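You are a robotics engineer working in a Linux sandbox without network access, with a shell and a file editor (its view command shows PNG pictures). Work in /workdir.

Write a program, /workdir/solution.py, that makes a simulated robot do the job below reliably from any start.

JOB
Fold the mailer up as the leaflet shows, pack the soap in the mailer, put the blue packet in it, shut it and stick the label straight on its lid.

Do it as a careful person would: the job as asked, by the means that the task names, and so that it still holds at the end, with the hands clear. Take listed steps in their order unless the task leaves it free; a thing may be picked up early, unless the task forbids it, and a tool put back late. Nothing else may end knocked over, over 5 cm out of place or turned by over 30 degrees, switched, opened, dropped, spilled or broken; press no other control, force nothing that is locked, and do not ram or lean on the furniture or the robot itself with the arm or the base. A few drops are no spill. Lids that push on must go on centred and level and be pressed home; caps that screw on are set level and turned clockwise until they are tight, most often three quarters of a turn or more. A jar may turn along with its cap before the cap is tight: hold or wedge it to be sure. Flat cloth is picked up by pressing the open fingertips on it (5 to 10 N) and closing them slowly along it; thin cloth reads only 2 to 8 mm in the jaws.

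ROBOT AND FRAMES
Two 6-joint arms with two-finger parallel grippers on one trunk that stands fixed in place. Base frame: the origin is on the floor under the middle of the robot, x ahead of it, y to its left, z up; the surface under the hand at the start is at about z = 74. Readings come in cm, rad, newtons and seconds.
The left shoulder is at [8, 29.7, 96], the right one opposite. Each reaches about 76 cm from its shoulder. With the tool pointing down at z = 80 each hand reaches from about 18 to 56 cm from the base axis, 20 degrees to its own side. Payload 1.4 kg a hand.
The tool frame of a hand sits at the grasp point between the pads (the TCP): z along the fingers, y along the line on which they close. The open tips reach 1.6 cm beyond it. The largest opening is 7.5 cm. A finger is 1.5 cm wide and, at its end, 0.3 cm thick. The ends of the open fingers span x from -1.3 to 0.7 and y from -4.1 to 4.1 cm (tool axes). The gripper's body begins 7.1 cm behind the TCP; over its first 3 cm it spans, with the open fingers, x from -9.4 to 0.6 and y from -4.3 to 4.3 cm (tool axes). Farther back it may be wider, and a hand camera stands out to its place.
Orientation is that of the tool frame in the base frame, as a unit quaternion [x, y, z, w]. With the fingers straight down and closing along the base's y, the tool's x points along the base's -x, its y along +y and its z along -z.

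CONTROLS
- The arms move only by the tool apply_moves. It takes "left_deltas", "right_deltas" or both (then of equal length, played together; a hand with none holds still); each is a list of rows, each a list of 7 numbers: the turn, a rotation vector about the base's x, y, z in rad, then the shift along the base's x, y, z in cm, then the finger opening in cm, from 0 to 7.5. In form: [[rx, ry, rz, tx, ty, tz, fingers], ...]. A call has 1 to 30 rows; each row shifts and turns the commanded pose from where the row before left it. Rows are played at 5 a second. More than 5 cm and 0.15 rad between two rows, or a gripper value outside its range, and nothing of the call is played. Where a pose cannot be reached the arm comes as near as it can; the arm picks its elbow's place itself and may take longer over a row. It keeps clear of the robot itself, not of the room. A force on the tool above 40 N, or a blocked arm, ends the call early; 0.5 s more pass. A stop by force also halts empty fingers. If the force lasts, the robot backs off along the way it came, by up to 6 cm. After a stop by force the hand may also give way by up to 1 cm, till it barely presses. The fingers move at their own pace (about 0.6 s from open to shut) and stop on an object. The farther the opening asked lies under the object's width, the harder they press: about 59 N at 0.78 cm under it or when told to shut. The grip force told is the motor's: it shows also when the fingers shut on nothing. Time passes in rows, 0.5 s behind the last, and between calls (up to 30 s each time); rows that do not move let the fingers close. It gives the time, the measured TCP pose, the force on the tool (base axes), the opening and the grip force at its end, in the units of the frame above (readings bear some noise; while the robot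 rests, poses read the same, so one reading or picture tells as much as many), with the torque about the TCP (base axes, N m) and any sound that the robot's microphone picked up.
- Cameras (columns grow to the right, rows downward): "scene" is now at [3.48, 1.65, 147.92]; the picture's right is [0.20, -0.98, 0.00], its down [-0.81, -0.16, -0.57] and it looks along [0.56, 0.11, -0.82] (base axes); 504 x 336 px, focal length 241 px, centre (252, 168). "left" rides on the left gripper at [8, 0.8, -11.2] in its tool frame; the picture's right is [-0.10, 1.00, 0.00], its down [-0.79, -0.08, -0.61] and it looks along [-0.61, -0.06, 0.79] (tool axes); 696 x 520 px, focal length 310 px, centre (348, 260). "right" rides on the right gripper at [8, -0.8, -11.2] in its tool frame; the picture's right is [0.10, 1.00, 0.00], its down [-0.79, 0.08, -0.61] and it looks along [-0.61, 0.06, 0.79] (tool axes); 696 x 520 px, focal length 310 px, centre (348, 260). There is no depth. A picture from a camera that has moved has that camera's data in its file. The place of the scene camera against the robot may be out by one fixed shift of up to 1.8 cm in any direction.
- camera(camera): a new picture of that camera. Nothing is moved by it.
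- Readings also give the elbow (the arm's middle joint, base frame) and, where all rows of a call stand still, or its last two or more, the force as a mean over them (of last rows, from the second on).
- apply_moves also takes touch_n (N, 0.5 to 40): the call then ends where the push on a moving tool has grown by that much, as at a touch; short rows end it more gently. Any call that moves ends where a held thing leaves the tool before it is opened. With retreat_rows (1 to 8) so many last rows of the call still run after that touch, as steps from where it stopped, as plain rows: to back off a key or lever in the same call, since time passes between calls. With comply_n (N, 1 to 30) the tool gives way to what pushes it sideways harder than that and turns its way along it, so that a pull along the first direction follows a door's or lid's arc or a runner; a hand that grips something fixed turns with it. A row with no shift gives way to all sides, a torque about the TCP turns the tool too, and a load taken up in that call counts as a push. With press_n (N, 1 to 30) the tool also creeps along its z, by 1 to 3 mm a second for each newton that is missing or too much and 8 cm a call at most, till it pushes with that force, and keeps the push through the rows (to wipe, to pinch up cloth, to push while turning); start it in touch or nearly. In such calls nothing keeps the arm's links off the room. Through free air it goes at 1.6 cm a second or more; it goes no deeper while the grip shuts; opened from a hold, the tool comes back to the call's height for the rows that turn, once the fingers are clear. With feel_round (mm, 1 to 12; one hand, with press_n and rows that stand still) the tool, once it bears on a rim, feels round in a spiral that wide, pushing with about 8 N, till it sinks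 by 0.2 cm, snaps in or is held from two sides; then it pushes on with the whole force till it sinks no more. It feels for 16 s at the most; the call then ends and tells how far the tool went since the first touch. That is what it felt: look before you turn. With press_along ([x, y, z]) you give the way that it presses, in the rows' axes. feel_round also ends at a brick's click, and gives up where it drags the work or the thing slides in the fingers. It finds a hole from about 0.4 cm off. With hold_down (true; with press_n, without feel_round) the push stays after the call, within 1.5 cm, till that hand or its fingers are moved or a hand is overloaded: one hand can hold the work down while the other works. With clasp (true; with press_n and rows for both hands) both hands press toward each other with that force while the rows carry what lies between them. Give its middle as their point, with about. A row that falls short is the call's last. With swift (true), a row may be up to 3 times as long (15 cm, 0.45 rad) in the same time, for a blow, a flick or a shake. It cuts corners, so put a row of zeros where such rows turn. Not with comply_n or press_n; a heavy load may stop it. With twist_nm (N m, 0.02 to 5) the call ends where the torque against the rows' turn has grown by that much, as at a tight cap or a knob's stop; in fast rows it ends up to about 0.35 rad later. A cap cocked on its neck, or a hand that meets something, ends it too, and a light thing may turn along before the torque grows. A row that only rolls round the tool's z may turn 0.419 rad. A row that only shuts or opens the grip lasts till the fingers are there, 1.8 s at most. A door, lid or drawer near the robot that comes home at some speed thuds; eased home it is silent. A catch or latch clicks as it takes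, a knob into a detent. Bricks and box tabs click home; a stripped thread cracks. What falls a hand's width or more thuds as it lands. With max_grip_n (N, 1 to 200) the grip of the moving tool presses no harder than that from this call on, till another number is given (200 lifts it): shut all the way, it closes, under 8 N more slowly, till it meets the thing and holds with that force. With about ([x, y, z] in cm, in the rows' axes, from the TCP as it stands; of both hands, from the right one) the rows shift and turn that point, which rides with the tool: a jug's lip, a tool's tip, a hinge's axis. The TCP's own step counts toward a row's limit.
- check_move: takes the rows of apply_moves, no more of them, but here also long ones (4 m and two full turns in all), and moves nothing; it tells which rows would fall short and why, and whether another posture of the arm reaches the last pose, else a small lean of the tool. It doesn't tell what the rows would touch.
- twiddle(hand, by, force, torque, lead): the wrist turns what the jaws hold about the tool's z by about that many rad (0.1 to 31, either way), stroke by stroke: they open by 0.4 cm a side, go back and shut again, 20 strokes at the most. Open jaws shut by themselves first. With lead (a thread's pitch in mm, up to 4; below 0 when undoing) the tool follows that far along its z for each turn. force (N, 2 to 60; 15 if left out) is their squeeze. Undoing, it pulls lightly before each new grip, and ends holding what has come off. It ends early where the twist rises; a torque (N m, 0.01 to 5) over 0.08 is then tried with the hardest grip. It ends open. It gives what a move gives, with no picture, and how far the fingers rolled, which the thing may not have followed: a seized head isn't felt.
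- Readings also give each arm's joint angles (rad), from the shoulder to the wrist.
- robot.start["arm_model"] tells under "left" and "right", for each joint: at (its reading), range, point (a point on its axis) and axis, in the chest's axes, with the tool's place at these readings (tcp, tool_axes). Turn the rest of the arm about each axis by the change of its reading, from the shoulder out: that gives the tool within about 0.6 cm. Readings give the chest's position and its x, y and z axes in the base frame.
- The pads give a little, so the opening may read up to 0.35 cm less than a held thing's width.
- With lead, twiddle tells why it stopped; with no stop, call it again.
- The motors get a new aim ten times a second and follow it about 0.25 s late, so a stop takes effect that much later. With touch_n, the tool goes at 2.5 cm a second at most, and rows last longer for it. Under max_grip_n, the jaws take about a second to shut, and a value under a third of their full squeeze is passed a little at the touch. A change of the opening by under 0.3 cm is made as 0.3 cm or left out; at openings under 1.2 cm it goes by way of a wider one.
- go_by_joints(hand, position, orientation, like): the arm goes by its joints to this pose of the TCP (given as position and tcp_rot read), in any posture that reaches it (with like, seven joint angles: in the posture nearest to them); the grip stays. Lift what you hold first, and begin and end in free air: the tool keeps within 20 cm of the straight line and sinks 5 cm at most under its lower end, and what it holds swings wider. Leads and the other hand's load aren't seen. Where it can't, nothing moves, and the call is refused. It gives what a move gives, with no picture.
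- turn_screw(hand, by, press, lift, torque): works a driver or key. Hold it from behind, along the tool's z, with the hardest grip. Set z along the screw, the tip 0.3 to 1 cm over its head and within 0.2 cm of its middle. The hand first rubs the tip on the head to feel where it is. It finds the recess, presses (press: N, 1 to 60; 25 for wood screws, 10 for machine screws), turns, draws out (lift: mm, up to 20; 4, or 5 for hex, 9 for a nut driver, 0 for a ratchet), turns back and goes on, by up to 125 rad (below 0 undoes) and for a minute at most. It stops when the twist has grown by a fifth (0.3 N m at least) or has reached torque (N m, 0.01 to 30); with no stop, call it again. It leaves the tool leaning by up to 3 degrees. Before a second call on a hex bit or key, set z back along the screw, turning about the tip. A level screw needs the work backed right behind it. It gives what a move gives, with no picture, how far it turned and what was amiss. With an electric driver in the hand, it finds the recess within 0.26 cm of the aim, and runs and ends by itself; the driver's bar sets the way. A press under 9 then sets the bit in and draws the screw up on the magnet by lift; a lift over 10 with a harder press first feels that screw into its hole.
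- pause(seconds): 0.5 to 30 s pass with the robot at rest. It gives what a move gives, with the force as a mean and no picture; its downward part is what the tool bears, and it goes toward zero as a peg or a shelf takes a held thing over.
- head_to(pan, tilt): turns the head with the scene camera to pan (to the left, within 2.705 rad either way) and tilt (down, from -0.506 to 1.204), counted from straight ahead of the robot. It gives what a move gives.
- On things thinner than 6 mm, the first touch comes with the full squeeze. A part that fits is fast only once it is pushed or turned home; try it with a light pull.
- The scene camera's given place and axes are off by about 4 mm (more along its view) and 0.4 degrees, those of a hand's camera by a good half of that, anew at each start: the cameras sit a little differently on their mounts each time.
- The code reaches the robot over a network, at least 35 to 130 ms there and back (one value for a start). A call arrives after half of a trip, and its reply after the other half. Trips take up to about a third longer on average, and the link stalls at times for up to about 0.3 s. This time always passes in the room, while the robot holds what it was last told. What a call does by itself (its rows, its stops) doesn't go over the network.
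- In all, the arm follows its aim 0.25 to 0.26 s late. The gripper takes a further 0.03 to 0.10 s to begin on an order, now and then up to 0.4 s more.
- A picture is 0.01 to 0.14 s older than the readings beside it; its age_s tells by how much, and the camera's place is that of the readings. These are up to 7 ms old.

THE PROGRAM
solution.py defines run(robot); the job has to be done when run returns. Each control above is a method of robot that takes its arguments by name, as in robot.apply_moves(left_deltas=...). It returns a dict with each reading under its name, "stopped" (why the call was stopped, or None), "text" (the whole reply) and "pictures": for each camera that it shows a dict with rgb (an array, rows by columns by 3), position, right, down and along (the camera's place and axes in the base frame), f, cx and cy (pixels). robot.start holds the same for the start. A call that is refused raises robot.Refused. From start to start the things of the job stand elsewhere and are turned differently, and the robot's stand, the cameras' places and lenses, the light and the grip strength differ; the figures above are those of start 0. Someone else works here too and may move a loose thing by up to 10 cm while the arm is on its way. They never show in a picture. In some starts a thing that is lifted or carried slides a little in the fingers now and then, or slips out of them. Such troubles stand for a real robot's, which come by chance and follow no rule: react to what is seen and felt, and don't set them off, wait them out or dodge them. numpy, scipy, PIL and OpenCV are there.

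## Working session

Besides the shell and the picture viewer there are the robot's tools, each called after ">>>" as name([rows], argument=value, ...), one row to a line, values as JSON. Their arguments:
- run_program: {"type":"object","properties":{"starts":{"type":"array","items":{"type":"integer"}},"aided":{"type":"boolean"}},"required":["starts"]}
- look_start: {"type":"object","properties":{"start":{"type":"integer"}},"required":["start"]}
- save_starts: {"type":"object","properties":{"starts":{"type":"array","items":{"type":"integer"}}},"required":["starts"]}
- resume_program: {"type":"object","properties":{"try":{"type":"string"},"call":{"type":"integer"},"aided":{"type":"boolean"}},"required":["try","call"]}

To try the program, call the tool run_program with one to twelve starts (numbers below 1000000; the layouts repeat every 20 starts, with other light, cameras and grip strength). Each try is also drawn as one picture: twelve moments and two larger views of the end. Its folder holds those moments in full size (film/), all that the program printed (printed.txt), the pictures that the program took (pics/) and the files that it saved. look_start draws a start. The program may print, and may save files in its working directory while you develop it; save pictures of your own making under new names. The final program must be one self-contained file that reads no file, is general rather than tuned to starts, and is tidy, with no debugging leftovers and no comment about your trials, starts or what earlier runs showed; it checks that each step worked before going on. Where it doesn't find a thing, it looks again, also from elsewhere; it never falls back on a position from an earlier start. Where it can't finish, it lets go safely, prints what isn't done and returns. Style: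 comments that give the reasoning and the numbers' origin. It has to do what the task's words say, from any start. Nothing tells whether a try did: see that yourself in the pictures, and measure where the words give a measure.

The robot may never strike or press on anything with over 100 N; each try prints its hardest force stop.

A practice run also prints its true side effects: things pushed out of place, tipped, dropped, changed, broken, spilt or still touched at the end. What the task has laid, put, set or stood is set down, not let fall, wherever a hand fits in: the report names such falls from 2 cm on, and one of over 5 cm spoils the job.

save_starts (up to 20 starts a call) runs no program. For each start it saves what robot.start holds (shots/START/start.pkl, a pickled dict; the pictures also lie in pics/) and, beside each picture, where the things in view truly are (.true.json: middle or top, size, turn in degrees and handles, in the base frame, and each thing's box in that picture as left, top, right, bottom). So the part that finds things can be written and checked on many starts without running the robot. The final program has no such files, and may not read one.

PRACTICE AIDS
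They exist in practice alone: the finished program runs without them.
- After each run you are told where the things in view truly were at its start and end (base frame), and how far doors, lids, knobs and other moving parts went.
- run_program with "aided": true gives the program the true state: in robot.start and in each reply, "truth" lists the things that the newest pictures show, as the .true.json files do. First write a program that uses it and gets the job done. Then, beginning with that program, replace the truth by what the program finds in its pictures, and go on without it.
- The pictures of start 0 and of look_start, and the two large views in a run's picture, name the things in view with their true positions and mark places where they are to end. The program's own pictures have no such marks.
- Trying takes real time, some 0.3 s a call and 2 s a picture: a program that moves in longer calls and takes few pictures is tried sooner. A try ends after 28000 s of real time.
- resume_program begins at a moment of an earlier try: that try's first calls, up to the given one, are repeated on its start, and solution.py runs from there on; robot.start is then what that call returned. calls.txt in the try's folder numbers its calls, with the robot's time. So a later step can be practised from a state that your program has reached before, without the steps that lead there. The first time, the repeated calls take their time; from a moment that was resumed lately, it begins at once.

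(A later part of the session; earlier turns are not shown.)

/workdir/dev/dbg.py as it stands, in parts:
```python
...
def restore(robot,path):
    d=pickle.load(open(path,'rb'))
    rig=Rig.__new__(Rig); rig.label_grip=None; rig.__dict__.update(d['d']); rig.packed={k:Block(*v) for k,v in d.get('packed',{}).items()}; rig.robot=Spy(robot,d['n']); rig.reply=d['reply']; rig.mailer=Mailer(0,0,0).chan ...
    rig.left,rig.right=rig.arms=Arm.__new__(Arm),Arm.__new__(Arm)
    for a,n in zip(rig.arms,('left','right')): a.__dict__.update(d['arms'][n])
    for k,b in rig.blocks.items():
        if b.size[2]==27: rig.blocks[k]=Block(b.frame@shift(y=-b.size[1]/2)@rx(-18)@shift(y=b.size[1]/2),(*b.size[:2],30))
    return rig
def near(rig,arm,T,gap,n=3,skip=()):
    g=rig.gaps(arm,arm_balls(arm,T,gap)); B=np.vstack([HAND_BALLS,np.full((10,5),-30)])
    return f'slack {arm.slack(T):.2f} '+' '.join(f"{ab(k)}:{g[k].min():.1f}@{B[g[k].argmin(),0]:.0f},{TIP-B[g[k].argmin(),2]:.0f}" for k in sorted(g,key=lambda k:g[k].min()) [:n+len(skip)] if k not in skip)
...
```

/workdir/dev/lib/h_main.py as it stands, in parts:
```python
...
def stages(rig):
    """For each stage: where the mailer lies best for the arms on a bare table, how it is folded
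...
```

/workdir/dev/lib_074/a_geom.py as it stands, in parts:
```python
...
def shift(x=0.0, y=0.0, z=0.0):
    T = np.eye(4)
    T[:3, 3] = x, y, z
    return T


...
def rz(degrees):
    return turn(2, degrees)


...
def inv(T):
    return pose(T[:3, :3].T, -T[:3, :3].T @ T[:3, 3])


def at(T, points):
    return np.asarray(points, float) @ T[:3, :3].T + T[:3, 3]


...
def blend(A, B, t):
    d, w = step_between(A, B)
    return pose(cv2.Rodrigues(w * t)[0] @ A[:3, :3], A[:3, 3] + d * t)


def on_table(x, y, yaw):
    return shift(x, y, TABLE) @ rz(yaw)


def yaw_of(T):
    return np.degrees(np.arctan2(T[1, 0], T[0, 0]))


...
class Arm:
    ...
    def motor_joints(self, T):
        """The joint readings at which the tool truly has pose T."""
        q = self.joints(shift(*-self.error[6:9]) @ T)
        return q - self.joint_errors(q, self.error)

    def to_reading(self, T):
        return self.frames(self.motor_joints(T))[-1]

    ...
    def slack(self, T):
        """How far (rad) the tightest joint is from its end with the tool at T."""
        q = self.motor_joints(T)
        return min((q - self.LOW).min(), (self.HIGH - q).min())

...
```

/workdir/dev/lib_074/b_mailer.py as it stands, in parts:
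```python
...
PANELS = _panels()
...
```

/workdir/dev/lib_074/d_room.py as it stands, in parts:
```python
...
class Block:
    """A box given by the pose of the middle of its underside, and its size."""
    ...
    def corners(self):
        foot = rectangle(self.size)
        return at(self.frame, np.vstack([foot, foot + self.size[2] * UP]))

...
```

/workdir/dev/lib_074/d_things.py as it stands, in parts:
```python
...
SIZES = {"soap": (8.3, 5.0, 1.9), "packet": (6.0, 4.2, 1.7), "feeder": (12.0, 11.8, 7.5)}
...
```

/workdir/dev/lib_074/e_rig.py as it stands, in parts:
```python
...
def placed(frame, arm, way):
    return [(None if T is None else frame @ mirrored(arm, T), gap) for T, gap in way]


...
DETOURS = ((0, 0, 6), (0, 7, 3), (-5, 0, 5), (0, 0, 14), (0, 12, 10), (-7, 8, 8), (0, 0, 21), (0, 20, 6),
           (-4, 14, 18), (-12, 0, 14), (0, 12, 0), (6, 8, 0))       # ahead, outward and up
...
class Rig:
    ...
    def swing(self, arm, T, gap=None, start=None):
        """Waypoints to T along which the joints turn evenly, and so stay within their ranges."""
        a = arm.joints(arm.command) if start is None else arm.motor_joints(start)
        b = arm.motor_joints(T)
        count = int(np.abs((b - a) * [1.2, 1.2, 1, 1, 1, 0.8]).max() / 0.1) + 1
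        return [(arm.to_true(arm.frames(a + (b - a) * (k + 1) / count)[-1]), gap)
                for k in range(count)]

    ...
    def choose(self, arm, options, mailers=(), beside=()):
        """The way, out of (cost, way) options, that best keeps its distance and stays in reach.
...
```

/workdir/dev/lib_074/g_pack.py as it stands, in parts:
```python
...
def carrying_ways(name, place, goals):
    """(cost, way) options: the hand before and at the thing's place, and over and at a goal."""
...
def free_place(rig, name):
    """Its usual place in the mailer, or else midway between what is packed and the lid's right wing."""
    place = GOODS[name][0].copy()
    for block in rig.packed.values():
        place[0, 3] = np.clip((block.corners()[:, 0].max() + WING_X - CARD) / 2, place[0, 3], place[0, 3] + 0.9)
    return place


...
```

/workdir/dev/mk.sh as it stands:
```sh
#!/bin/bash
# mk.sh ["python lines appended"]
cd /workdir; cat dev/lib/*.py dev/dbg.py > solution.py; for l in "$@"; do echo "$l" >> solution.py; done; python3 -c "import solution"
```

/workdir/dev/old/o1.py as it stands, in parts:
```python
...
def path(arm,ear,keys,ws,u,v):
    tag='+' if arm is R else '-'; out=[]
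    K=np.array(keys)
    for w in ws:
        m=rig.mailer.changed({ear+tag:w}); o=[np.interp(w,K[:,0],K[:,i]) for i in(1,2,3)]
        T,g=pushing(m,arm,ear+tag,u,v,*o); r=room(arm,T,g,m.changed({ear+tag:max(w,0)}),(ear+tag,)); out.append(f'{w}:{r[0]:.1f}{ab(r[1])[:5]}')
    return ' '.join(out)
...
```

```bash
cd /workdir && tail -n +9 runs/081_start81/log.txt | cut -c1-150; cat dev/lib/g_pack.py
```

```text
276 hold:11 press R e-0.2,-0.1,-0.7 F-4,-5,29 |
   SEE lift_lid:9 134s x=31.8(-0.7) y=7.0(+0.6) yaw=-60(+1.0) mis=0.017 0s |
278 scoop_lid:3 move L |
278 scoop_lid:4 settle L |
279 scoop_lid:4 settle L |
281 scoop_lid:5 feel L |
283 scoop_lid:5 feel L |
286 scoop_lid:9 follow L e-1.2,1.6,-0.1 F-2,6,6 |
289 scoop_lid:9 follow L e-0.8,1.2,-0.7 F0,4,-0 |
296 scoop_lid:9 follow L e-0.4,0.6,-0.8 |
301 scoop_lid:10 move L e0.2,0.9,-0.2 | tuck=-8 back=64 lid=9
306 scoop_lid:11 move L | back=21 tuck=-1 lid=-1
   SEE scoop_lid:12 145s x=32.1(-0.7) y=7.2(+0.6) yaw=-61(+1.0) back=21(-1) mis=0.015 0s |
307 lift_lid:15 lift_off R e-0.0,-0.0,-2.2 |
310 fold_front:7 approach R |
316 fold_front:11 travel L |
318 fold_front:12 go L | x=33.2 y=6.8 tilt=21 z=1.9
   SEE fold_front:15 150s,151l,152r x=32.1(-1.1) y=7.3(+0.5) yaw=-61(+0.6) back=19(-2) rock=19(-2) mis=0.019 0s |
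321 fold_front:17 move R |
322 fold_front:18 lift_off L |
329 fold_front:19 approach L |
333 fold_front:20 pinch R e0.7,0.8,0.9 g0.26 | yaw=-63 tilt=14 z=1.2 front=47
335 fold_front:26 move R e0.0,0.5,0.5 g0.26 | x=34.3 y=7.9 front=74
337 fold_front:28 carry R e0.3,0.6,0.5 g0.26 | x=31.7 y=9.0 yaw=-91
340 fold_front:30 feel R g0.26 | tilt=0 z=0.1 front=88
341 fold_front:30 feel R g0.23 |
342 fold_front:30 feel R g0.23 |
344 fold_front:30 feel R g0.23 | x=32.1 y=9.5
345 fold_front:30 feel R g0.23 | back=23
346 fold_front:30 feel R g0.23 |
351 fold_front:32 move R e0.1,0.3,0.5 F1,0,7 g0.26 | y=8.8 tilt=4 front=140 fe+=-6 fe-=-6
362 fold_front:33 wait | fe+=-11 fe-=-11
366 fold_front:34 move R g0.23 | x=31.5 tilt=1 front=88 fe+=-1 fe-=-1
367 fold_front:35 move R | tilt=14 z=1.2 front=84
370 fold_front:36 move R | x=32.0 tilt=23 z=2.0
   SEE see_walls:2 170s,171r x=30.8(-1.2) y=9.4(+0.8) yaw=-91(+1.1) front=87(+2) back=23(-1) rock=22(-1) mis=0.000 1s |
DONE x=32.0 y=8.8 yaw=-91.0 back=23 front=84 tilt=23 z=2.0
UNTIL call 171
END 369.5 real 187
# --------------------------------------------------------------------------- packing

# For each of the goods: its place in the mailer, which leaves 1 cm to spare beside the lid's
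# wings, and the direction and the width across which it is gripped.
GOODS = {"soap": (shift(-2.55, 0.2, CARD), 90, 5.2), "packet": (shift(4.6, 0.2, CARD) @ rz(90), 0, 6.0)}
HANDY = (38, 34)    # where the left hand can grip a thing however it is turned
GENTLE = 7.5        # newtons: holds a light carton without denting it


def look_for(rig, name):
    """Find the soap, the packet or the feeder from the head, turning it if need be."""
    for pan in PANS:
        view = rig.overview(pan)
        place = find_feeder(view) if name == "feeder" else find_goods(view, name, feeder=rig.blocks["feeder"])
        if place is not None:
            rig.blocks[name] = Block(place, SIZES[name])
            return
    raise Failed(f"the {name} is not in sight")


def carrying_ways(name, place, goals):
    """(cost, way) options: the hand before and at the thing's place, and over and at a goal."""
    _, across, width = GOODS[name]
    ways = []
    for yaw, pitch, lean in product((across, across + 180), (-30, -15, 0, 8, 15, 22, 30, 38, 45), (-3, 0, 3)):
        # The lowest corner of the open fingers stays 0.35 cm over the table.
        z = 0.35 + np.abs(np.sin(np.radians([pitch, lean]))) @ [0.8, 3.75]
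        G = hand(0, 0, z, yaw, lean, pitch)[0]
        ways += [(0.02 * abs(pitch - 10) + 0.08 * abs(lean),
                  [(place @ G @ shift(z=-6), 7.5), (place @ G, 7.5),
                   (shift(z=7.5) @ goal @ G, width + 0.6), (goal @ G, width + 0.6)]) for goal in goals]
    return ways


def nudge(rig, name, place):
    """Slide a thing that lies too far off or too near to be gripped, under a fingertip. Returns its new pose."""
    arm, top = rig.left, at(place, SIZES[name][2] * UP)

    def merit(step):
        balls = as_balls(top + np.outer([0.6, 1], step))
        room = min(gap.min() for other, gap in rig.gaps(arm, balls).items() if other != "table")
        return 3 * min(room, 5) - np.linalg.norm((top + step)[:2] - HANDY)

    step = max((at(rz(yaw), [10, 0, 0]) for yaw in range(0, 360, 15)), key=merit)
    way = rig.choose(arm, [(0.03 * pitch, [moved(shift(*offset), hand(*top, yaw, 0, pitch, 0, TOE))
                                           for offset in (3 * UP, 0.3 * UP, step + 0.3 * UP)])
                           for yaw in range(-180, 180, 15) for pitch in range(10, 70, 5)])
    rig.travel(arm, *way[0])
    rig.go(arm, *way[1], speed=6)
    rig.follow({arm: [STAY] * 5 + way[2:]}, 4, press_n=3, press_along=[0, 0, -1])
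    rig.lift_off(arm)
    return shift(*0.9 * step) @ place


def pick_up(rig, name, goals):
    """Take one of the goods with a grip that suits one of the goals. Returns the hand's pose there."""
    arm, width = rig.left, GOODS[name][2]
    place = rig.blocks.pop(name).frame
    for _ in range(7):
        try:
            (before, _), (grip, _), _, (goal, _) = rig.choose(arm, carrying_ways(name, place, goals))
        except Failed:
            place = nudge(rig, name, place)
            continue
        rig.travel(arm, before, 7.5)
        seen = find_goods(rig.look(arm), name, Grid(place[:2, 3], (16, 16), 0.25))
        if seen is None:
            raise Failed(f"the {name} is no longer there")
        if abs(yaw_of(inv(place) @ seen)) > 90:
            seen = seen @ rz(180)
        if alike(place, seen, 0.25, 3):         # twice the same: it is not being moved
            break
        place = seen
    else:
        raise Failed(f"the {name} cannot be got at")
    rig.settle(arm, blend(before, grip, 0.5))
    if rig.feel(arm, grip, 6, 2.5):
        raise Failed(f"a finger came down on the {name}")
    rig.follow({arm: [(None, 0)] * 10}, max_grip_n=GENTLE)
    if abs(arm.gap - width) > 0.7:
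        raise Failed(f"the {name} was missed")
    arm.load = at(inv(grip), Block(place, SIZES[name]).corners())
    rig.go(arm, blend(before, grip, 0.4))
    return goal


def set_down(rig, name, goal, height):
    """Lower what the left hand carries from this height, and let go if it gets down. Returns whether it did."""
    arm, width = rig.left, GOODS[name][2]
    rig.settle(arm, shift(z=height) @ goal, 0.15)
    if abs(arm.gap - width) > 0.7:
        arm.load = NO_LOAD
        raise Failed(f"the {name} slipped out of the fingers")
    rig.feel(arm, shift(z=-0.5) @ goal, 4, 2.5)
    down = arm.here[2, 3] < goal[2, 3] + 1.2        # it may have slid that far in the fingers
    if down:
        rig.follow({arm: [(None, width + 0.6)] * 2})
        arm.load = NO_LOAD
    rig.go(arm, shift(z=height) @ goal)
    return down


def is_packed(rig, view, name):
    """Whether one of the goods lies in the mailer. Notes where."""
    frame = rig.mailer.frame
    seen = find_goods(view, name, Grid(frame[:2, 3], (12, 12), 0.25), CARD)
    if seen is None or np.any(np.abs(at(inv(frame), seen[:3, 3])[:2]) > (7.5, 4)):
        return False
    rig.packed[name] = Block(inv(frame) @ seen, SIZES[name])
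    return True


def free_place(rig, name):
    """Its usual place in the mailer, or else midway between what is packed and the lid's right wing."""
    place = GOODS[name][0].copy()
    for block in rig.packed.values():
        place[0, 3] = np.clip((block.corners()[:, 0].max() + WING_X - CARD) / 2, place[0, 3], place[0, 3] + 0.9)
    return place


ELBOW_ROOM = 6      # what the open hand needs beside the thing that it picks up


def room_round(rig, name, mailer):
    """How far one of the goods is from the mailer, as seen from above."""
    return rig.blocks[name].gaps(as_balls(mailer.balls()[:, :3] * [1, 1, 0] + TABLE * UP)).min()


def pack(rig, name):
    left = rig.left
    rig.rest(left)
    rig.see(["lid"])
    if is_packed(rig, rig.overview(), name):
        return
    look_for(rig, name)
    if room_round(rig, name, rig.mailer) < ELBOW_ROOM:
        fetch(rig, choose_site(rig, *stages(rig)["pack"], goods=[name]))
        rig.rest(rig.right)
    frame = rig.mailer.frame
    goal = inv(frame) @ pick_up(rig, name, [frame @ free_place(rig, name) @ rz(yaw) for yaw in (0, 180)])
    over = shift(0, -1.5, 8) @ goal         # a little toward the front, so as not to brush the lid
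    rig.travel(left, frame @ over, speed=15)
    for x, y in ((0, 0), (0.5, -0.5), (0.5, 0.5)):
        frame = rig.see(["lid"]).frame
        rig.travel(left, frame @ over, speed=15)
        down = set_down(rig, name, frame @ shift(x, y) @ goal, 5.8)
        rig.go(left, frame @ over)
        if down:
            break
    else:
        raise Failed(f"the {name} does not go in")
    if not is_packed(rig, rig.look(left), name):
        raise Failed(f"the {name} is not to be seen in the mailer")


# --------------------------------------------------------------------------- shutting

def fold_flaps(rig):
    """The right wing and the tuck flap, while the left hand steadies the lid."""
    rig.rest(rig.left)
    fetch(rig, rig.sites["flaps"])
    take_lid(rig, LEVEL)
    for flap in ("wing+", "tuck"):
        fold_flap(rig, rig.right, flap, [])
    leave_lid(rig, LEVEL)


def fold_last_wing(rig):
    hold_front(rig, rig.right, 90, rig.sites["wing"])
    fold_flap(rig, rig.left, "wing+", ["lid"])
    rig.rest(rig.left)
    rig.carry(rig.right, front_grip(90), rig.sites["shut"])
    leave_front(rig, rig.right, 90)


def wedge(lid, lean, gap, pitch=48, below=2.6):
    """The fingers over the fold of the tuck flap, the rear one this far down the back of the lid."""
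    P = folded(dict(back=90, lid=lid))["lid"]
    return hand(*at(P, [1.5, TUCK_Y - below, 0]), 90, lean, pitch, gap, TOE, 1)


def wedge_entry(lid):
    """The open fingers above that fold, and then astride it."""
    astride = wedge(lid - 4, 20 - min(lid, 50), 3.6, below=2.3)
    return moved(shift(*at(rx(0.5 * lid), [0, 0.5, 4.5])), astride), astride


WATCHING = hand(14, -1, 23, 90, 0, 40)


def is_shut(rig):
    """A lid that has not caught springs back to 55 degrees, which shows only from the side."""
    rig.approach(rig.left, WATCHING)
    return rig.see(guesses=[dict(lid=angle) for angle in (90, 60, 45, 25, 0)])["lid"] == 90


def shut_lid(rig):
    """Hold the tuck flap bent well in, so that it passes inside the front wall, and lower the lid."""
    right = rig.right
    for _ in range(2):
        if is_shut(rig):
            return
        lid = rig.see(["lid"])["lid"]
        rig.approach(right, wedge_entry(lid)[0])
    rig.engage(right)
    rig.move(right, wedge_entry(lid)[1:], 5)
    # A gap of 2.3 cm bends the flap to 140 degrees. Bent more, it would no longer spring out
    # against the front wall, and that is what keeps the lid shut.
    rig.move(right, [wedge(lid, 2 + 18 * k - min(lid, 50), 2.3 + 1.3 * k) for k in (0.75, 0.5, 0.25, 0)],
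             5, max_grip_n=40)
    rig.move(right, [wedge(angle, max(2 - angle, -47), 2.3) for angle in range(10, 81, 10) if angle > lid], 5)
    # The hand rolls off the flap about its rear fingertip, and presses the lid home with 20 N.
    rig.move(right, [wedge(82, -38, 2.9), wedge(82, -28, 3.4, 40), wedge(82, -12, 5, 30), wedge(83, 2, 5, 15),
                     wedge(88, 2, 5, 15)], 5)
    for angle in range(92, 108, 3):
        if right.force[2] < 18:
            rig.move(right, [wedge(angle, 2, 5, 15), STAY], 1)
    rig.wait(5)
    rig.move(right, [moved(shift(z=8), wedge(90, 2, 5, 15))], 5)
    right.anchor = None
    rig.expect(dict(lid=90))
    rig.rest(right)
    if not is_shut(rig):
        raise Failed("the lid did not stay shut")


# --------------------------------------------------------------------------- the label

LID_TOP = 5.6
ON_LID = shift(1.7, 0.15, LID_TOP)      # the label's middle, as the leaflet's view from above has it
HELD = 1.4                              # how much of its length is between the pads
LAY_SLOPE = 38                          # of the hand as it lays the label; flatter, the wrist meets the trunk


class LabelGrip:
    """The right hand's grip on the label's near end, in the label's frame.

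    finger is the one that goes underneath, and skew turns the hand in the label's plane.
    """

    def __init__(self, finger, skew):
        self.finger, self.skew = finger, skew

    def pose(self, y, z, slope, gap):
        """The lower fingertip at y, z from the near end, with the hand pointing down by slope."""
        return moved(shift(0, y - LABEL[1] / 2, z) @ rx(-slope) @ rz(self.skew),
                     hand(0, 0, 0, -90 * self.finger, 90 * self.finger, 0, gap, 0, self.finger))

    def raised(self, angle, slope=LAY_SLOPE, gap=0, radius=LABEL[1] - HELD):
        """The grip with the label raised by angle about its far end."""
        return self.pose(LABEL[1] - radius * np.cos(np.radians(angle)), radius * np.sin(np.radians(angle)), slope, gap)

    def peeling(self, slope):
        """The ways by which the lower finger hooks the free end, the fingers shut, and the label peels off."""
        # With the lower fingertip 1.1 cm under the label, the upper one stays 0.7 cm over the feeder.
        ahead, gap = 1.1 / np.tan(np.radians(slope)), max(1.8 / np.cos(np.radians(slope)), 4)
        hook = (ahead - 2.5, 0), (ahead - 1, -1.1), (ahead + 0.1, -1.1), (HELD, 0)
        return ([self.pose(y, z, slope, gap) for y, z in hook],
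                [self.pose(HELD, 0.2, slope, max(less, 0)) for less in np.arange(gap - 1, -4, -1)],
                [self.raised(angle, slope, 0, radius)
                 for angle, radius in ((14, 6.1), (29, 6.1), (43, 6.2), (52, 6.6), (54, 10))])

    def laying(self):
        """The hand over the lid, with the label's far end down, with all of it down, and drawn away."""
        return [moved(shift(z=2.5), self.raised(LAY_SLOPE)), self.raised(LAY_SLOPE), self.raised(8, gap=2),
                self.raised(5, gap=2, radius=9), self.raised(24, gap=2, radius=12)]


def lower_finger(rig):
    """The finger that the wrist's range lets pass under the label, as the feeder is turned."""
    x, y, _ = at(inv(rig.blocks["feeder"].frame), rig.right.foot)
    return 1 if np.degrees(np.arctan2(-x, -y)) > 28 else -1


def peel_label(rig):
    """Take the label off the feeder by the end that juts out. Returns the grip."""
    right, height = rig.right, SIZES["feeder"][2]
    look_for(rig, "feeder")
    lid = rig.mailer.frame @ ON_LID
    label = rig.blocks["feeder"].frame @ inv(FEEDER_FROM_LABEL)
    for _ in range(4):
        options = {}
        for skew, slope in product(range(-15, 46, 10), range(45, 76, 5)):
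            grip = LabelGrip(lower_finger(rig), lower_finger(rig) * skew)
            hook, _, peel = grip.peeling(slope)
            options[grip, slope] = (0.03 * abs(slope - 60) + 0.02 * abs(skew - 15),
                                    placed(label @ shift(z=height), right, [hook[0], peel[-1]])
                                    + placed(lid, right, grip.laying()))
        way = rig.choose(right, options.values())
        grip, slope = next(key for key in options if options[key][1] is way)
        rig.travel(right, shift(z=2) @ way[0][0], 4)
        before, label = label, find_label(rig.look(right), label, height)
        if label is None:
            raise Failed("the label is not on the feeder")
        rig.blocks["feeder"].frame = label @ FEEDER_FROM_LABEL
        if alike(before, label, 0.3, 2):
            break
    right.anchor = label @ shift(z=height)
    hook, pinch, peel = grip.peeling(slope)
    rig.move(right, hook, 3)
    rig.move(right, pinch, 5, max_grip_n=30)
    rig.move(right, peel, 3)
    right.load = at(inv(grip.raised(0, 0)[0]), rectangle(LABEL))
    return grip


def label_slip(rig, grip):
    """How the label lies in the right hand, against how it should, as the left hand's camera sees it."""
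    left, right = rig.arms
    plane, level = right.here @ inv(grip.raised(0, 0)[0]), shift(z=TABLE)
    options = []
    for yaw, lean, pitch in product(range(-180, 180, 20), (-20, 0, 20), (0, 15, 30)):
        R = pose(hand(0, 0, 0, yaw, lean, pitch)[0][:3, :3], (0, 0, 0))
        sight = at(R, [-0.26, 0, 0.97])         # well clear of the fingers
        options.append((5 * sight @ plane[:3, 2] + 5, [(looking(left, R, plane[:3, 3] - 22 * sight), 0)]))
    rig.travel(left, *rig.choose(left, options, beside=[(right.here, 0)])[0])
    view = rig.look(left)
    view.camera = level @ inv(plane) @ view.camera
    seen = find_label(view, level, -0.2)        # it droops a little
    if seen is None and find_feeder(rig.overview()) is not None:
        rig.label_grip, right.load = None, NO_LOAD
        raise Failed("the label stayed on the feeder")
    return np.eye(4) if seen is None or alike(seen, level, 0.5, 2) else inv(level) @ seen


def lay_label(rig):
    """Lay the label down from its far end. It clings to the right hand unless the left one pins it."""
    left, right = rig.arms
    if rig.label_grip is None:
        if label_on_lid(rig) is not None:
            return
        rig.label_grip = peel_label(rig)
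    grip = rig.label_grip
    way = grip.laying()
    rig.travel(right, *placed(rig.mailer.frame @ ON_LID, right, way)[0], speed=12)
    slip = label_slip(rig, grip)
    label = rig.see().frame @ ON_LID
    right.anchor = label @ inv(slip)
    rig.travel(right, *placed(right.anchor, right, way)[0], speed=12)
    *pins, (waiting, _) = rig.choose(left, [
        (0.03 * np.hypot(lean, pitch - 12), [moved(P, hand(0, y, 0, yaw, lean, pitch, 0, TOE))
                                             for P, y in ((label, 2.8), (label, 1), (shift(0, 5, 5) @ label, 2.8))])
        for yaw, lean, pitch in product(range(-180, 180, 20), range(-30, 31, 15), (12, 25, 38, 50))],
        beside=placed(label, right, way[1:]))
    rig.travel(left, waiting, 0)
    rig.label_grip, right.load = None, NO_LOAD
    rig.move(right, way[:2] + [grip.raised(angle) for angle in (29, 22, 15, 8)], 2.5)
    for T, _ in pins:
        rig.follow({left: [(shift(z=0.8) @ left.here, 0), (shift(z=0.8) @ T, 0)]})
        rig.feel(left, shift(z=-1.2) @ T, 8, 2)
    rig.press(left, 7)
    rig.move(right, [(None, 1), (None, 2), STAY])
    rig.move(right, way[3:], 3)
    right.anchor = None
    rig.lift_off(left, 1.5)
    rig.go(left, waiting)


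def label_on_lid(rig):
    """The label's pose on the shut lid, or None."""
    for arm in rig.arms:
        rig.rest(arm)
    wanted = rig.see().frame @ ON_LID
    seen = find_label(rig.overview(), wanted, LID_TOP)
    return seen @ shift(z=LID_TOP) if seen is not None and alike(seen, wanted, 5, 45) else None


def press_label(rig):
    """Dab the label down along its middle and at its corners; rubbing would drag the mailer."""
    left = rig.left
    rig.rest(rig.right)
    shut_lid(rig)
    label = label_on_lid(rig)
    if label is None:
        raise Failed("the label is not on the lid")
    label = label @ shift(z=-CARD)
    points = [(1.4, 3.1), (-1.4, 3.1), (0, 1.9), (0, 0.6), (0, -0.6), (0, -1.9), (1.4, -3.1), (-1.4, -3.1)]
    way = rig.choose(left, [(cost, [(label @ shift(*point) @ inv(label) @ T, 0) for point in [(0, 0, 4)] + points])
                            for cost, T in pressing(label, [(0, 0)])])
    rig.travel(left, *way[0])
    for T, _ in way[1:]:
        rig.follow({left: [(shift(z=1) @ left.here, 0), (shift(z=0.8) @ T, 0)]})
        rig.feel(left, shift(z=-1.2) @ T, 8, 2)
    rig.lift_off(left, 4)
    if not is_shut(rig):
        raise Failed("the lid has come open")


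def check_label(rig):
    label = label_on_lid(rig)
    if label is None or not alike(label, rig.mailer.frame @ ON_LID, 1.5, 6):
        raise Failed("the label does not lie straight on the lid")
```

```bash
cd /workdir && cat dev/lib/h_main.py dev/lib/d_things.py
```

```text
# --------------------------------------------------------------------------- laying out the work

def stages(rig):
    """For each stage: where the mailer lies best for the arms on a bare table, how it is folded
    then, and the widest poses of the left and the right hand."""
    walls = dict(front=84, back=82)
    ears = dict.fromkeys(("front", "back", "front ear-", "back ear-", "front ear+", "back ear+"), 90)
    side = {**ears, "side+": 90, "rim+": 90, "inner+": 90}
    tray = {**side, "side-": 90, "rim-": 90, "inner-": 90}
    pushes = {flap: flap_way(flap, walls if "ear" in flap else tray)[::3] for flap in PUSHES}
    ear_pushes = pushes["front ear+"] + pushes["back ear+"]

    def rolling(pivot):
        return [*side_entry(SPRUNG[0], pivot), under_side((60, 0, 0)), under_side(HALF_ROLLED), side_grip(4, 9)]

    return {
        "lift": ((33.5, 5, -60), {}, [scoop(0.7, 0), scoop(*SCOOPING[1]), under_tuck(6), under_tuck(74)],
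                 [under_front(25, -2, 4, 1.2, -10), under_front(25, 2.7, 3.8, 0.2, -20)]),
        "walls": ((33.5, 5, -99), dict(front=86), [BESIDE_LID[0], BESIDE_LID[-1], behind_lid(90), behind_lid(148)],
                  [moved(shift(y=-2), front_grip(96, 5)), front_grip(146, 0, 4.2, 4.5, 35),
                   hand(17.5, 0, CARD, 90, 0, 12, 2.5)]),
        "ears-": ((39, 4, -90), walls, ear_pushes, [front_grip(84, 4)]),
        "ears+": ((39, 4, -90), walls, [front_grip(84, 4)], ear_pushes),
        "side+": ((39, 4, -90), ears, [front_grip(78, 4), lid_grip(STEEP, 4, 7, 70)], rolling(-20)),
        "side-": ((39, 4, -90), side, rolling(-9.5), [side_grip(0)]),
        "pack": ((39, 4, -52), tray, [hand(-4.6, 0, z, 90, 0, 22, 6) for z in (1, 9)],
                 [side_grip(0), side_grip(4, 9), front_grip(90, 5)]),
        "flaps": ((39, 4, -90), tray, [lid_grip(LEVEL), lid_grip(LEVEL, 4, 8)],
                  [front_grip(90)] + pushes["wing+"] + pushes["tuck"]),
        "wing": ((39, 4, -90), tray, pushes["wing+"], [front_grip(90)]),
        "shut": ((39, 4, -90), tray, [WATCHING],
                 [front_grip(90), *wedge_entry(0), wedge(50, -47, 2.3), wedge(80, -47, 2.3), wedge(90, 2, 5, 15)]
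                 + [moved(ON_LID, grip) for grip in LabelGrip(lower_finger(rig), 20 * lower_finger(rig)).laying()]),
    }


def over_table(rig, points):
    """How far the outermost of the points is within the table's edge."""
    return min(cv2.pointPolygonTest(rig.table, (float(x), float(y)), True) for x, y, _ in points)


def choose_site(rig, best_place, angles, *grips, goods=()):
    """The place nearest to the best one at which mailer and hands keep clear of what stands about.

    Round the given goods, it leaves room for a hand.
    """
    edge = at(shift(z=-TABLE), Mailer(0, 0, 0).changed(angles).balls()[:, :3])
    fixed = [block for name, block in rig.blocks.items() if name not in GOODS]

    def rooms(site):
        yield over_table(rig, at(site, rectangle((2 * SIDE_X, 2 * WALL_Y)))) + 1
        balls = as_balls(at(site, edge))
        yield min(block.gaps(balls).min() for block in fixed) - 1
        yield from (room_round(rig, name, rig.mailer.moved(site)) - ELBOW_ROOM for name in goods)
        for arm, way in zip(rig.arms, grips):
            for T, gap in placed(site, arm, way):
                yield 25 * arm.slack(T) - 1.5
                balls = arm_balls(arm, T, gap)
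                yield min(TRUNK.gaps(balls).min() - 1.5, *(block.gaps(balls).min() - 0.5 for block in fixed))

    offsets = np.array(list(product(range(-8, 9, 1), range(-12, 21, 2), range(-24, 25, 4))))
    costs = np.linalg.norm(offsets * [0.1, 0.05, 0.04], axis=1)
    best, chosen = -np.inf, None
    for k in np.argsort(costs):
        site, room = on_table(*(offsets[k] + best_place)), 1.5
        for each in rooms(site) if room - costs[k] > best else ():
            room = min(room, each)
            if room - costs[k] <= best:
                break
        if room - costs[k] > best:
            best, chosen = room - costs[k], site
    return chosen


def survey(rig):
    """Calibrate, find everything on the table, and decide where each stage is to be done."""
    rig.mailer, rig.blocks = None, {}
    rig.mailer = calibrate(rig)
    view = rig.overview()
    rig.table = table_outline(view)
    for name in ("feeder", *GOODS):
        look_for(rig, name)
    for k, block in enumerate(find_clutter(view, rig.mailer, list(rig.blocks.values()))):
        rig.blocks[f"thing {k + 1}"] = block
    rig.sites = {name: choose_site(rig, *stage) for name, stage in stages(rig).items()}


def work_area(rig):
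    """Balls on all that the mailer and the hands will sweep close over the table."""
    balls = [rig.mailer.moved(blank_frame(row)).balls() for row in blank_way(rig, rig.sites["lift"])[1::2]]
    for name, (_, angles, *grips) in stages(rig).items():
        balls.append(rig.mailer.moved(rig.sites[name]).changed(angles).balls())
        balls += [arm_balls(arm, *grip) for arm, way in zip(rig.arms, grips)
                  for grip in placed(rig.sites[name], arm, way)]
    balls = np.vstack(balls)
    return balls[balls[:, 2] - balls[:, 3] < TABLE + 5]


def make_room(rig):
    """Put the goods aside if they lie where the mailer is to be folded."""
    left = rig.left
    rig.see()
    area = work_area(rig)
    for name in GOODS:
        look_for(rig, name)
        if rig.blocks[name].gaps(area).min() > 2:
            continue
        spots = np.array([(x, y, TABLE, 0) for x in range(24, 53) for y in range(20, 64)
                          if 22 < np.hypot(x - left.foot[0], y - left.foot[1]) < 46])
        room = np.min([ball_gaps(spots, area), [over_table(rig, [spot[:3]]) + 2 for spot in spots]]
                      + [block.gaps(spots) for other, block in rig.blocks.items() if other != name], axis=0)
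        x, y = spots[np.argmax(np.minimum(room, 9) - 0.02 * np.hypot(*(spots[:, :2] - HANDY).T)), :2]
        goal = pick_up(rig, name, [on_table(x, y, yaw) for yaw in range(0, 360, 45)])
        rig.travel(left, shift(z=3.5) @ goal, speed=15)
        if not set_down(rig, name, goal, 3.5):
            raise Failed(f"something is in the way of the {name}")
        rig.rest(left)
        look_for(rig, name)


# --------------------------------------------------------------------------- the job

STEPS = (
    ("finding the things", survey),
    ("making room", make_room),
    ("folding the front wall", fold_front),
    ("folding the back wall", fold_back),
    ("folding the left ears", lambda rig: fold_ears(rig, rig.left)),
    ("folding the right ears", lambda rig: fold_ears(rig, rig.right)),
    ("locking the right side", first_side),
    ("locking the left side", second_side),
    ("packing the soap", lambda rig: pack(rig, "soap")),
    ("packing the blue packet", lambda rig: pack(rig, "packet")),
    ("folding the right wing and the tuck flap", fold_flaps),
    ("folding the left wing", fold_last_wing),
    ("shutting the lid", shut_lid),
    ("laying the label on the lid", lay_label),
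    ("pressing the label down", press_label),
    ("checking that the label is straight", check_label),
)


def let_go(rig):
    """Set down what is carried, free both hands and take them out of the way.

    A label that has not touched anything yet is kept for the next attempt.
    """
    keeping = None if rig.label_grip is None else rig.right
    for arm in rig.arms:
        arm.command = arm.reading.copy()
        if arm is not keeping:
            if len(arm.load):
                rig.feel(arm, shift(z=TABLE + TIP - arm.here[2, 3]) @ arm.here, 4, 2.5)
            if arm.gap > arm.gap_command + CARD / 2 or arm.anchor is not None and arm.gap < CARD:
                rig.follow({arm: [(None, min(arm.gap + 1.5, 7.5))] * 2})
            arm.load = NO_LOAD
    for arm in rig.arms:
        if arm.anchor is not None or rig.clearance(arm, arm_balls(arm, arm.here, arm.gap)) < 1:
            back = [shift(z=0.3 * d) @ arm.here @ shift(z=-d) for d in range(1, 8)]
            rig.follow({arm: [(T, None) for T in back if arm.slack(T) > 0] + [STAY]}, 5)
        arm.command, arm.anchor = arm.reading.copy(), None
    for arm in rig.arms:
        try:
            rig.rest(arm)
        except Failed as why:
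            print(f"The {arm.name} hand stays where it is: {why}.")


def attempt(rig, name, step):
    for _ in range(4):
        try:
            step(rig)
            return True
        except (Failed, rig.robot.Refused) as why:
            print(f"Trouble in {name}: {why}.")
            let_go(rig)
    return False


def run(robot):
    rig = Rig(robot)
    for k, (name, step) in enumerate(STEPS):
        if not attempt(rig, name, step):
            print("Not done: " + ", ".join(name for name, _ in STEPS[k:]) + ".")
            return
    print("The mailer is folded, packed, shut and labelled.")
# --------------------------------------------------------------------------- the other things
# Sizes as measured in top views.

SIZES = {"soap": (8.3, 5.0, 1.9), "packet": (6.0, 4.2, 1.7), "feeder": (12.0, 11.8, 7.5)}
LABEL = (5.0, 7.5)
FEEDER_FROM_LABEL = shift(y=4.56)       # the label's barcode end juts out 2.4 cm over the feeder


def rim_pattern(size, step, within, without, hollow=False):
    """+1 on a strip inside a rectangle's edge, and -1 on a strip outside it; if hollow, on one inside too."""
    grid = stencil(np.hypot(*size[:2]) / 2 + 1.5 * without, step)
    core, inner, edge, outer = (grid.draw(rectangle(size, grow - step / 2))
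                                for grow in (-within - 0.5 * hollow, -within, 0, without))
    return 2 * edge - 2 * inner + core - outer


def find_rectangle(top_view, size, grid, yaws, hollow=False):
    """Match a rectangle to the votes that top_view(grid) gives: roughly first, then finely."""
    _, (x, y, yaw) = match(top_view(grid), grid, rim_pattern(size, grid.step, 0.7, 1.2, hollow), yaws)
    grid = Grid((x, y), (7.5, 7.5), 0.07)
    pattern = rim_pattern(size, grid.step, 0.65 if hollow else 0.45, 0.6, hollow)
    score, place = match(top_view(grid), grid, pattern, yaw + np.arange(-7, 7.1, 0.5))
    return score, on_table(*place)


def find_goods(view, name, grid=TABLE_MAP, base=0.0, feeder=None):
    """The pose of the soap or the packet, lying at the given height over the table, or None.

    Given the feeder, the white label on it is not taken for the soap.
    """
    top = TABLE + base + SIZES[name][2]
    pale = view.pale if feeder is None else view.pale & ~view.within(feeder.corners())

    def soap(grid):
        # Its cream border, 0.65 cm wide, is brighter than the green panel and than what it lies on.
        light = view.top_view(view.light, grid, top)
        ridge = 10 * (light - cv2.GaussianBlur(light, (0, 0), 0.5 / grid.step))
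        return np.clip(ridge, -1, view.top_view(pale, grid, top))

    def packet(grid):
        # Print and glare on it are pale, so pale counts where blue is next to it.
        span = 2 * int(1.5 * view.f / (view.camera[2, 3] - top)) + 1
        mask = view.blue | pale & (cv2.blur(view.blue.astype(np.float32), (span, span)) > 0.04)
        mask = cv2.morphologyEx(mask.astype(np.uint8), cv2.MORPH_CLOSE, np.ones((span, span)))
        # Its sides are blue too; only its footprint is covered at both heights.
        return 2 * np.minimum(view.top_view(mask, grid, top), view.top_view(mask, grid, TABLE + base)) - 1

    score, place = find_rectangle(soap if name == "soap" else packet, SIZES[name], grid, range(0, 180, 6), name == "soap")
    view.score = score
    return shift(z=base) @ place if score > 0.45 else None


def find_feeder(view):
    """The feeder's rough pose: a dark square with the white label on its edge."""
    grid = stencil(13, TABLE_MAP.step)
    label, top = grid.draw(rectangle(LABEL, -0.3)), grid.draw(at(FEEDER_FROM_LABEL, rectangle(SIZES["feeder"], -0.3)))
    found = []
    for limit in (-0.5, -0.2, 0.15):        # between black and white, in deep shade and in full light
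        votes = view.top_view((view.pale | view.dark) * np.sign(view.light - limit), TABLE_MAP, TABLE + SIZES["feeder"][2])
        found.append(match(votes, TABLE_MAP, label - top * (1 - label), range(-180, 180, 6)))
    score, place = max(found)
    view.score = score
    return on_table(*place) @ FEEDER_FROM_LABEL if score > 0.78 else None


def find_label(view, near, height):
    """The pose, at table height, of the label that lies at the given height near a known pose."""
    def votes(grid):
        # It is the brightest thing about: split halfway between it and what lies round it.
        light = view.top_view(np.exp(view.light) * ~(view.table | view.card), grid, TABLE + height)
        return np.clip(4 * light / max(np.percentile(light, 98), 1.0) - 2.6, -1, 1)

    score, place = find_rectangle(votes, LABEL, Grid(near[:2, 3], (10, 10), 0.2), yaw_of(near) + np.arange(-30, 31, 5))
    view.score = score
    return place if score > 0.5 else None


def table_outline(view):
    """The outline of the table top, as far as it is in view."""
    top = cv2.morphologyEx(view.top_view(view.table, TABLE_MAP, TABLE), cv2.MORPH_OPEN, np.ones((7, 7)))
    return cv2.convexHull(TABLE_MAP.xy[top > 0.5].astype(np.float32))[:, 0]


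def find_clutter(view, mailer, known):
    """Blocks round whatever else is on the table."""
    hidden = view.cover(mailer)
    for block in known:
        hidden[view.within(block.corners())] = 1
    other = view.top_view(~view.table & (cv2.dilate(hidden, np.ones((7, 7))) == 0), TABLE_MAP, TABLE)
    other = cv2.morphologyEx(other * TABLE_MAP.draw(table_outline(view)), cv2.MORPH_OPEN, np.ones((7, 7)))
    count, parts = cv2.connectedComponents((other > 0.5).astype(np.uint8))
    pale = view.top_view(view.pale, TABLE_MAP, TABLE)
    blocks = []
    for part in range(1, count):
        hull = cv2.convexHull(TABLE_MAP.xy[parts == part].astype(np.float32))
        corners = cv2.approxPolyDP(hull, 0.6, True)[:, 0]
        # A tall thing's image leans away from the camera; its foot is the side toward the robot.
        foot = min(np.roll(corners, -1, 0) - corners, key=lambda side: side[1])
        turned = rz(np.degrees(np.arctan2(foot[1], foot[0])))
        p = TABLE_MAP.xy[parts == part] @ turned[:2, :2]
        near, depth = p[:, 1].min(), np.ptp(p[:, 1])
        lean, height = 0, 6                                     # folded washing and the like
        if pale[parts == part].mean() > 0.5 and np.ptp(p[:, 0]) > 20:
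            lean, height, p = 18, 30, p[p[:, 1] < near + 2.5]   # the leaflet, no wider than its foot
        frame = turned @ shift((p[:, 0].min() + p[:, 0].max()) / 2, near, TABLE) @ rx(-lean) @ shift(y=depth / 2)
        blocks.append(Block(frame, (np.ptp(p[:, 0]), depth, height)))
    return blocks
```

```bash
cd /workdir && dev/lg 80 9-9 170 74 | head -32; dev/lg 91 12-12 170 74 | head -14; grep SITES runs/074_start91/log.txt
```

```text
STEP 9 packing the blue packet call 314 t=570 real=952
   SEE pack:3 316s x=39.6(-0.5) y=4.1(+0.1) yaw=-52(+0.3) lid=-1 mis=0.001 0s |
   FIND goods packet 317s 0.02 None |
   FIND goods packet 318s 0.68 [58.6 45.1  0. ] |
   FIND goods packet 320l 0.93 [58.5 45.3  0. ] |
   FIND goods packet 322l 0.93 [58.5 45.4  0. ] |
593 pick_up:24 follow L g5.97 |
594 pick_up:28 go L g5.97 | packet=59,44.9,78.1,0,0
!! TROUBLE 9 no free way for the left hand ['<lambda>', 'pack', 'travel', 'route'] x=39.9 y=4.0 yaw=-52.0 back=88 be+=90 be-=90 front=88 fe+=90 fe-=90 inner+=98 inner-=10
602 let_go:10 feel L g5.97 | packet=59,44.9,74.9,0,0
603 let_go:10 feel L g5.97 |
STEP 9 packing the blue packet call 333 t=614 real=996
   SEE pack:3 334s x=39.6(-0.5) y=4.1(+0.1) yaw=-52(+0.3) lid=-1 mis=0.001 0s |
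   FIND goods packet 335s 0.02 None |
   FIND goods packet 336s 0.66 [58.5 45.  -5. ] |
   FIND goods packet 338l 0.91 [58.3 45.3  0. ] |
   FIND goods packet 340l 0.92 [58.3 45.4  0. ] |
624 pick_up:21 settle L F4,0,-1 |
631 pick_up:24 follow L g6.01 |
632 pick_up:28 go L g6.01 | packet=58.9,44.9,78.4,0,0
!! TROUBLE 9 no free way for the left hand ['<lambda>', 'pack', 'travel', 'route'] x=39.9 y=4.0 yaw=-52.0 back=88 be+=90 be-=90 front=88 fe+=90 fe-=90 inner+=98 inner-=10
637 let_go:10 feel L g6.01 | packet=58.6,44.9,77.4,0,0
639 let_go:10 feel L g6.01 | packet=58.8,44.9,74.9,0,0
640 let_go:10 feel L g6.01 |
STEP 9 packing the blue packet call 353 t=651 real=1036
   SEE pack:3 354s x=39.6(-0.5) y=4.1(+0.1) yaw=-52(+0.3) lid=-1 mis=0.001 0s |
   FIND goods packet 355s 0.02 None |
   FIND goods packet 356s 0.68 [58.3 45.   1.5] |
   FIND goods packet 358l 0.92 [58.2 45.2  0. ] |
663 pick_up:22 feel L e0.1,0.0,0.4 |
666 pick_up:24 follow L g5.97 |
668 pick_up:28 go L g5.97 | packet=58.9,44.9,78.3,0,0
STEP 12 shutting the lid call 512 t=856 real=1385
   SEE is_shut:3 515s,516l,517r x=41.3(-0.1) y=-3.8(+0.3) yaw=-91(-0.8) lid=0(+1) mis=0.006 1s |
   SEE shut_lid:6 518s,519l,520r x=41.2(-0.2) y=-3.7(+0.3) yaw=-90(+0.1) lid=-3(-2) mis=0.006 0s |
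!! TROUBLE 12 a place is out of the right hand's reach ['shut_lid', 'approach', 'travel'] x=41.5 y=-4.0 yaw=-89.0 back=91 be+=90 be-=90 front=91 fe+=90 fe-=90 inner+=99 i
STEP 12 shutting the lid call 524 t=882 real=1408
889 is_shut:2 approach L e-0.4,0.1,-0.0 |
   SEE is_shut:3 528s,529l x=41.5(+0.1) y=-4.0(+0.0) yaw=-90(+0.1) lid=0(+1) mis=0.005 1s |
   SEE shut_lid:6 530s,531l x=41.2(-0.2) y=-4.0(+0.0) yaw=-90(-0.2) lid=-2(-1) mis=0.004 0s |
!! TROUBLE 12 a place is out of the right hand's reach ['shut_lid', 'approach', 'travel'] x=41.5 y=-4.0 yaw=-89.0 back=91 be+=90 be-=90 front=91 fe+=90 fe-=90 inner+=99 i
STEP 12 shutting the lid call 533 t=899 real=1424
   SEE is_shut:3 536s,537l x=41.6(+0.2) y=-4.0(+0.0) yaw=-90(+0.4) lid=0(+1) mis=0.005 1s |
   SEE shut_lid:6 538s,539l x=41.2(-0.2) y=-4.0(+0.0) yaw=-90(-0.1) lid=-3(-1) mis=0.004 0s |
!! TROUBLE 12 a place is out of the right hand's reach ['shut_lid', 'approach', 'travel'] x=41.5 y=-4.0 yaw=-89.0 back=91 be+=90 be-=90 front=91 fe+=90 fe-=90 inner+=99 i
GAVE UP
SITES lift=34,5,-60 walls=32,5,-95 ears-=39,4,-90 ears+=39,4,-90 side+=38,4,-90 side-=39,4,-90 pack=39,4,-52 flaps=39,4,-90 wing=39,4,-90 shut=41,-4,-90
```

```bash
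cd /workdir && dev/mk.sh && cat > dev/t9.py <<'E'
import sys; sys.path.insert(0,'/workdir/dev'); sys.path.insert(0,'/workdir')
from vv import *
class Rb: start={}; Refused=Exception
rig=restore(Rb,'runs/074_start80/keep_9b.pkl')
left=rig.left; name='packet'; place=rig.blocks.pop(name).frame if name in rig.blocks else on_table(58.5,45.4,0)
frame=rig.mailer.frame
(before,_),(grip,_),_,(goal,_)=rig.choose(left,carrying_ways(name,place,[frame@free_place(rig,name)@rz(y) for y in(0,180)]))
T=blend(before,grip,.4); left.command=left.reading=left.to_reading(T); left.gap_command=0; left.gap=6; left.load=at(inv(grip),Block(place,SIZES[name]).corners())
over=frame@shift(0,-1.5,8)@inv(frame)@goal
print(near(rig,left,T,0), left.motor_joints(T)); print(near(rig,left,over,0), left.motor_joints(over))
for W,_ in rig.swing(left,over,0,T)[::2]: print(W[:3,3],near(rig,left,W,0))
for t in (0,.5,1): print([round(left.slack(shift(x,y,z)@blend(T,over,t)),2) for x,y,z in DETOURS])
rig=restore(Rb,'runs/074_start91/keep_12.pkl')
print([(n,b.frame[:2,3],yaw_of(b.frame)) for n,b in rig.blocks.items()])
for T,g in placed(rig.sites['shut'],rig.right,stages(rig)['shut'][3]): print(near(rig,rig.right,T,g,1,list(PANELS)+['table']), rig.right.motor_joints(T))
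E
python3 dev/t9.py 2>&1 | cut -c1-200
```

```text
slack 0.24 table:4.2@-1,0 thing 2:10.0@9,14 trunk:16.1@-30,32 [-0.2   1.24  0.6   1.22  1.57 -1.78]
slack 0.18 tuck:2.5@-1,10 wing+:3.7@-1,10 lid:3.9@-6,10 [ 0.75  1.14  0.61  1.35  1.64 -0.16]
[58.5  41.59 80.09] slack 0.24 table:4.5@1,0 thing 2:11.7@9,14 lid:15.9@-30,32
[58.22 33.92 80.81] slack 0.24 table:5.2@1,0 lid:12.6@-30,32 thing 1:12.7@-30,32
[56.84 26.3  81.54] slack 0.25 table:6.0@1,0 thing 1:11.8@-30,32 lid:12.2@-30,32
[54.41 18.9  82.27] slack 0.24 table:6.7@-1,0 tuck:8.1@-8,10 lid:8.2@-8,10
[50.99 11.85 83.01] slack 0.22 tuck:1.7@-8,10 lid:2.3@-8,10 wing+:2.6@-8,10
[46.65  5.32 83.73] slack 0.20 tuck:-1.6@-4,13 lid:-0.9@-0,6 wing+:-0.4@-5,6
[41.5  -0.58 84.44] slack 0.18 tuck:2.5@-1,10 wing+:3.7@-1,10 lid:3.9@-6,10
[np.float64(-0.15), np.float64(-0.25), np.float64(0.25), np.float64(-0.37), np.float64(-0.54), np.float64(0.08), np.float64(-0.63), np.float64(-0.76), np.float64(-0.58), np.float64(0.22), np.float64(-
[np.float64(0.37), np.float64(0.53), np.float64(0.55), np.float64(0.03), np.float64(0.29), np.float64(0.52), np.float64(-0.43), np.float64(0.42), np.float64(0.07), np.float64(0.32), np.float64(0.63), 
[np.float64(-0.19), np.float64(0.34), np.float64(0.21), np.float64(-0.46), np.float64(0.17), np.float64(0.33), np.float64(-0.77), np.float64(0.43), np.float64(-0.06), np.float64(-0.01), np.float64(0.5
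[('feeder', array([ 40.09, -37.32]), np.float64(-54.0)), ('thing 1', array([77.94, -6.25]), np.float64(-81.38434716027997)), ('thing 2', array([42.22, 57.66]), np.float64(-88.49255929442073)), ('thing
slack 0.97 feeder:6.0@9,14 trunk:13.3@-6,10 [ 0.49  0.49  2.09  0.31  1.12 -1.05]
slack 0.12 thing 1:14.1@-30,32 feeder:14.6@9,14 [ 0.31  0.9   0.82  1.42  0.69 -1.13]
slack 0.32 feeder:11.0@9,14 thing 1:13.1@-30,32 [ 0.32  0.88  1.04  1.22  0.69 -1.12]
slack 0.42 trunk:4.7@-30,32 feeder:7.6@9,14 [ 0.58  0.34  2.64 -0.88  1.21 -1.19]
slack 0.36 trunk:1.0@-30,32 feeder:7.5@9,14 [ 0.61  0.51  2.69 -1.12  1.24 -1.17]
slack 0.82 trunk:13.8@-0,7 [ 0.67  0.61  1.7   0.72  1.35 -0.91]
slack 0.18 trunk:6.1@-30,32 [ 0.57  0.24  2.63 -0.67  1.69  1.88]
slack 0.18 trunk:4.1@-30,32 [ 0.57  0.37  2.64 -0.81  1.69  1.88]
slack 0.17 trunk:2.2@-30,32 [ 0.58  0.48  2.66 -0.94  1.7   1.89]
slack 0.13 trunk:0.5@-30,32 [ 0.65  0.45  2.76 -1.01  1.75  1.93]
slack 0.10 trunk:2.4@-30,32 [ 0.7   0.15  2.81 -0.75  1.8   1.96]
```

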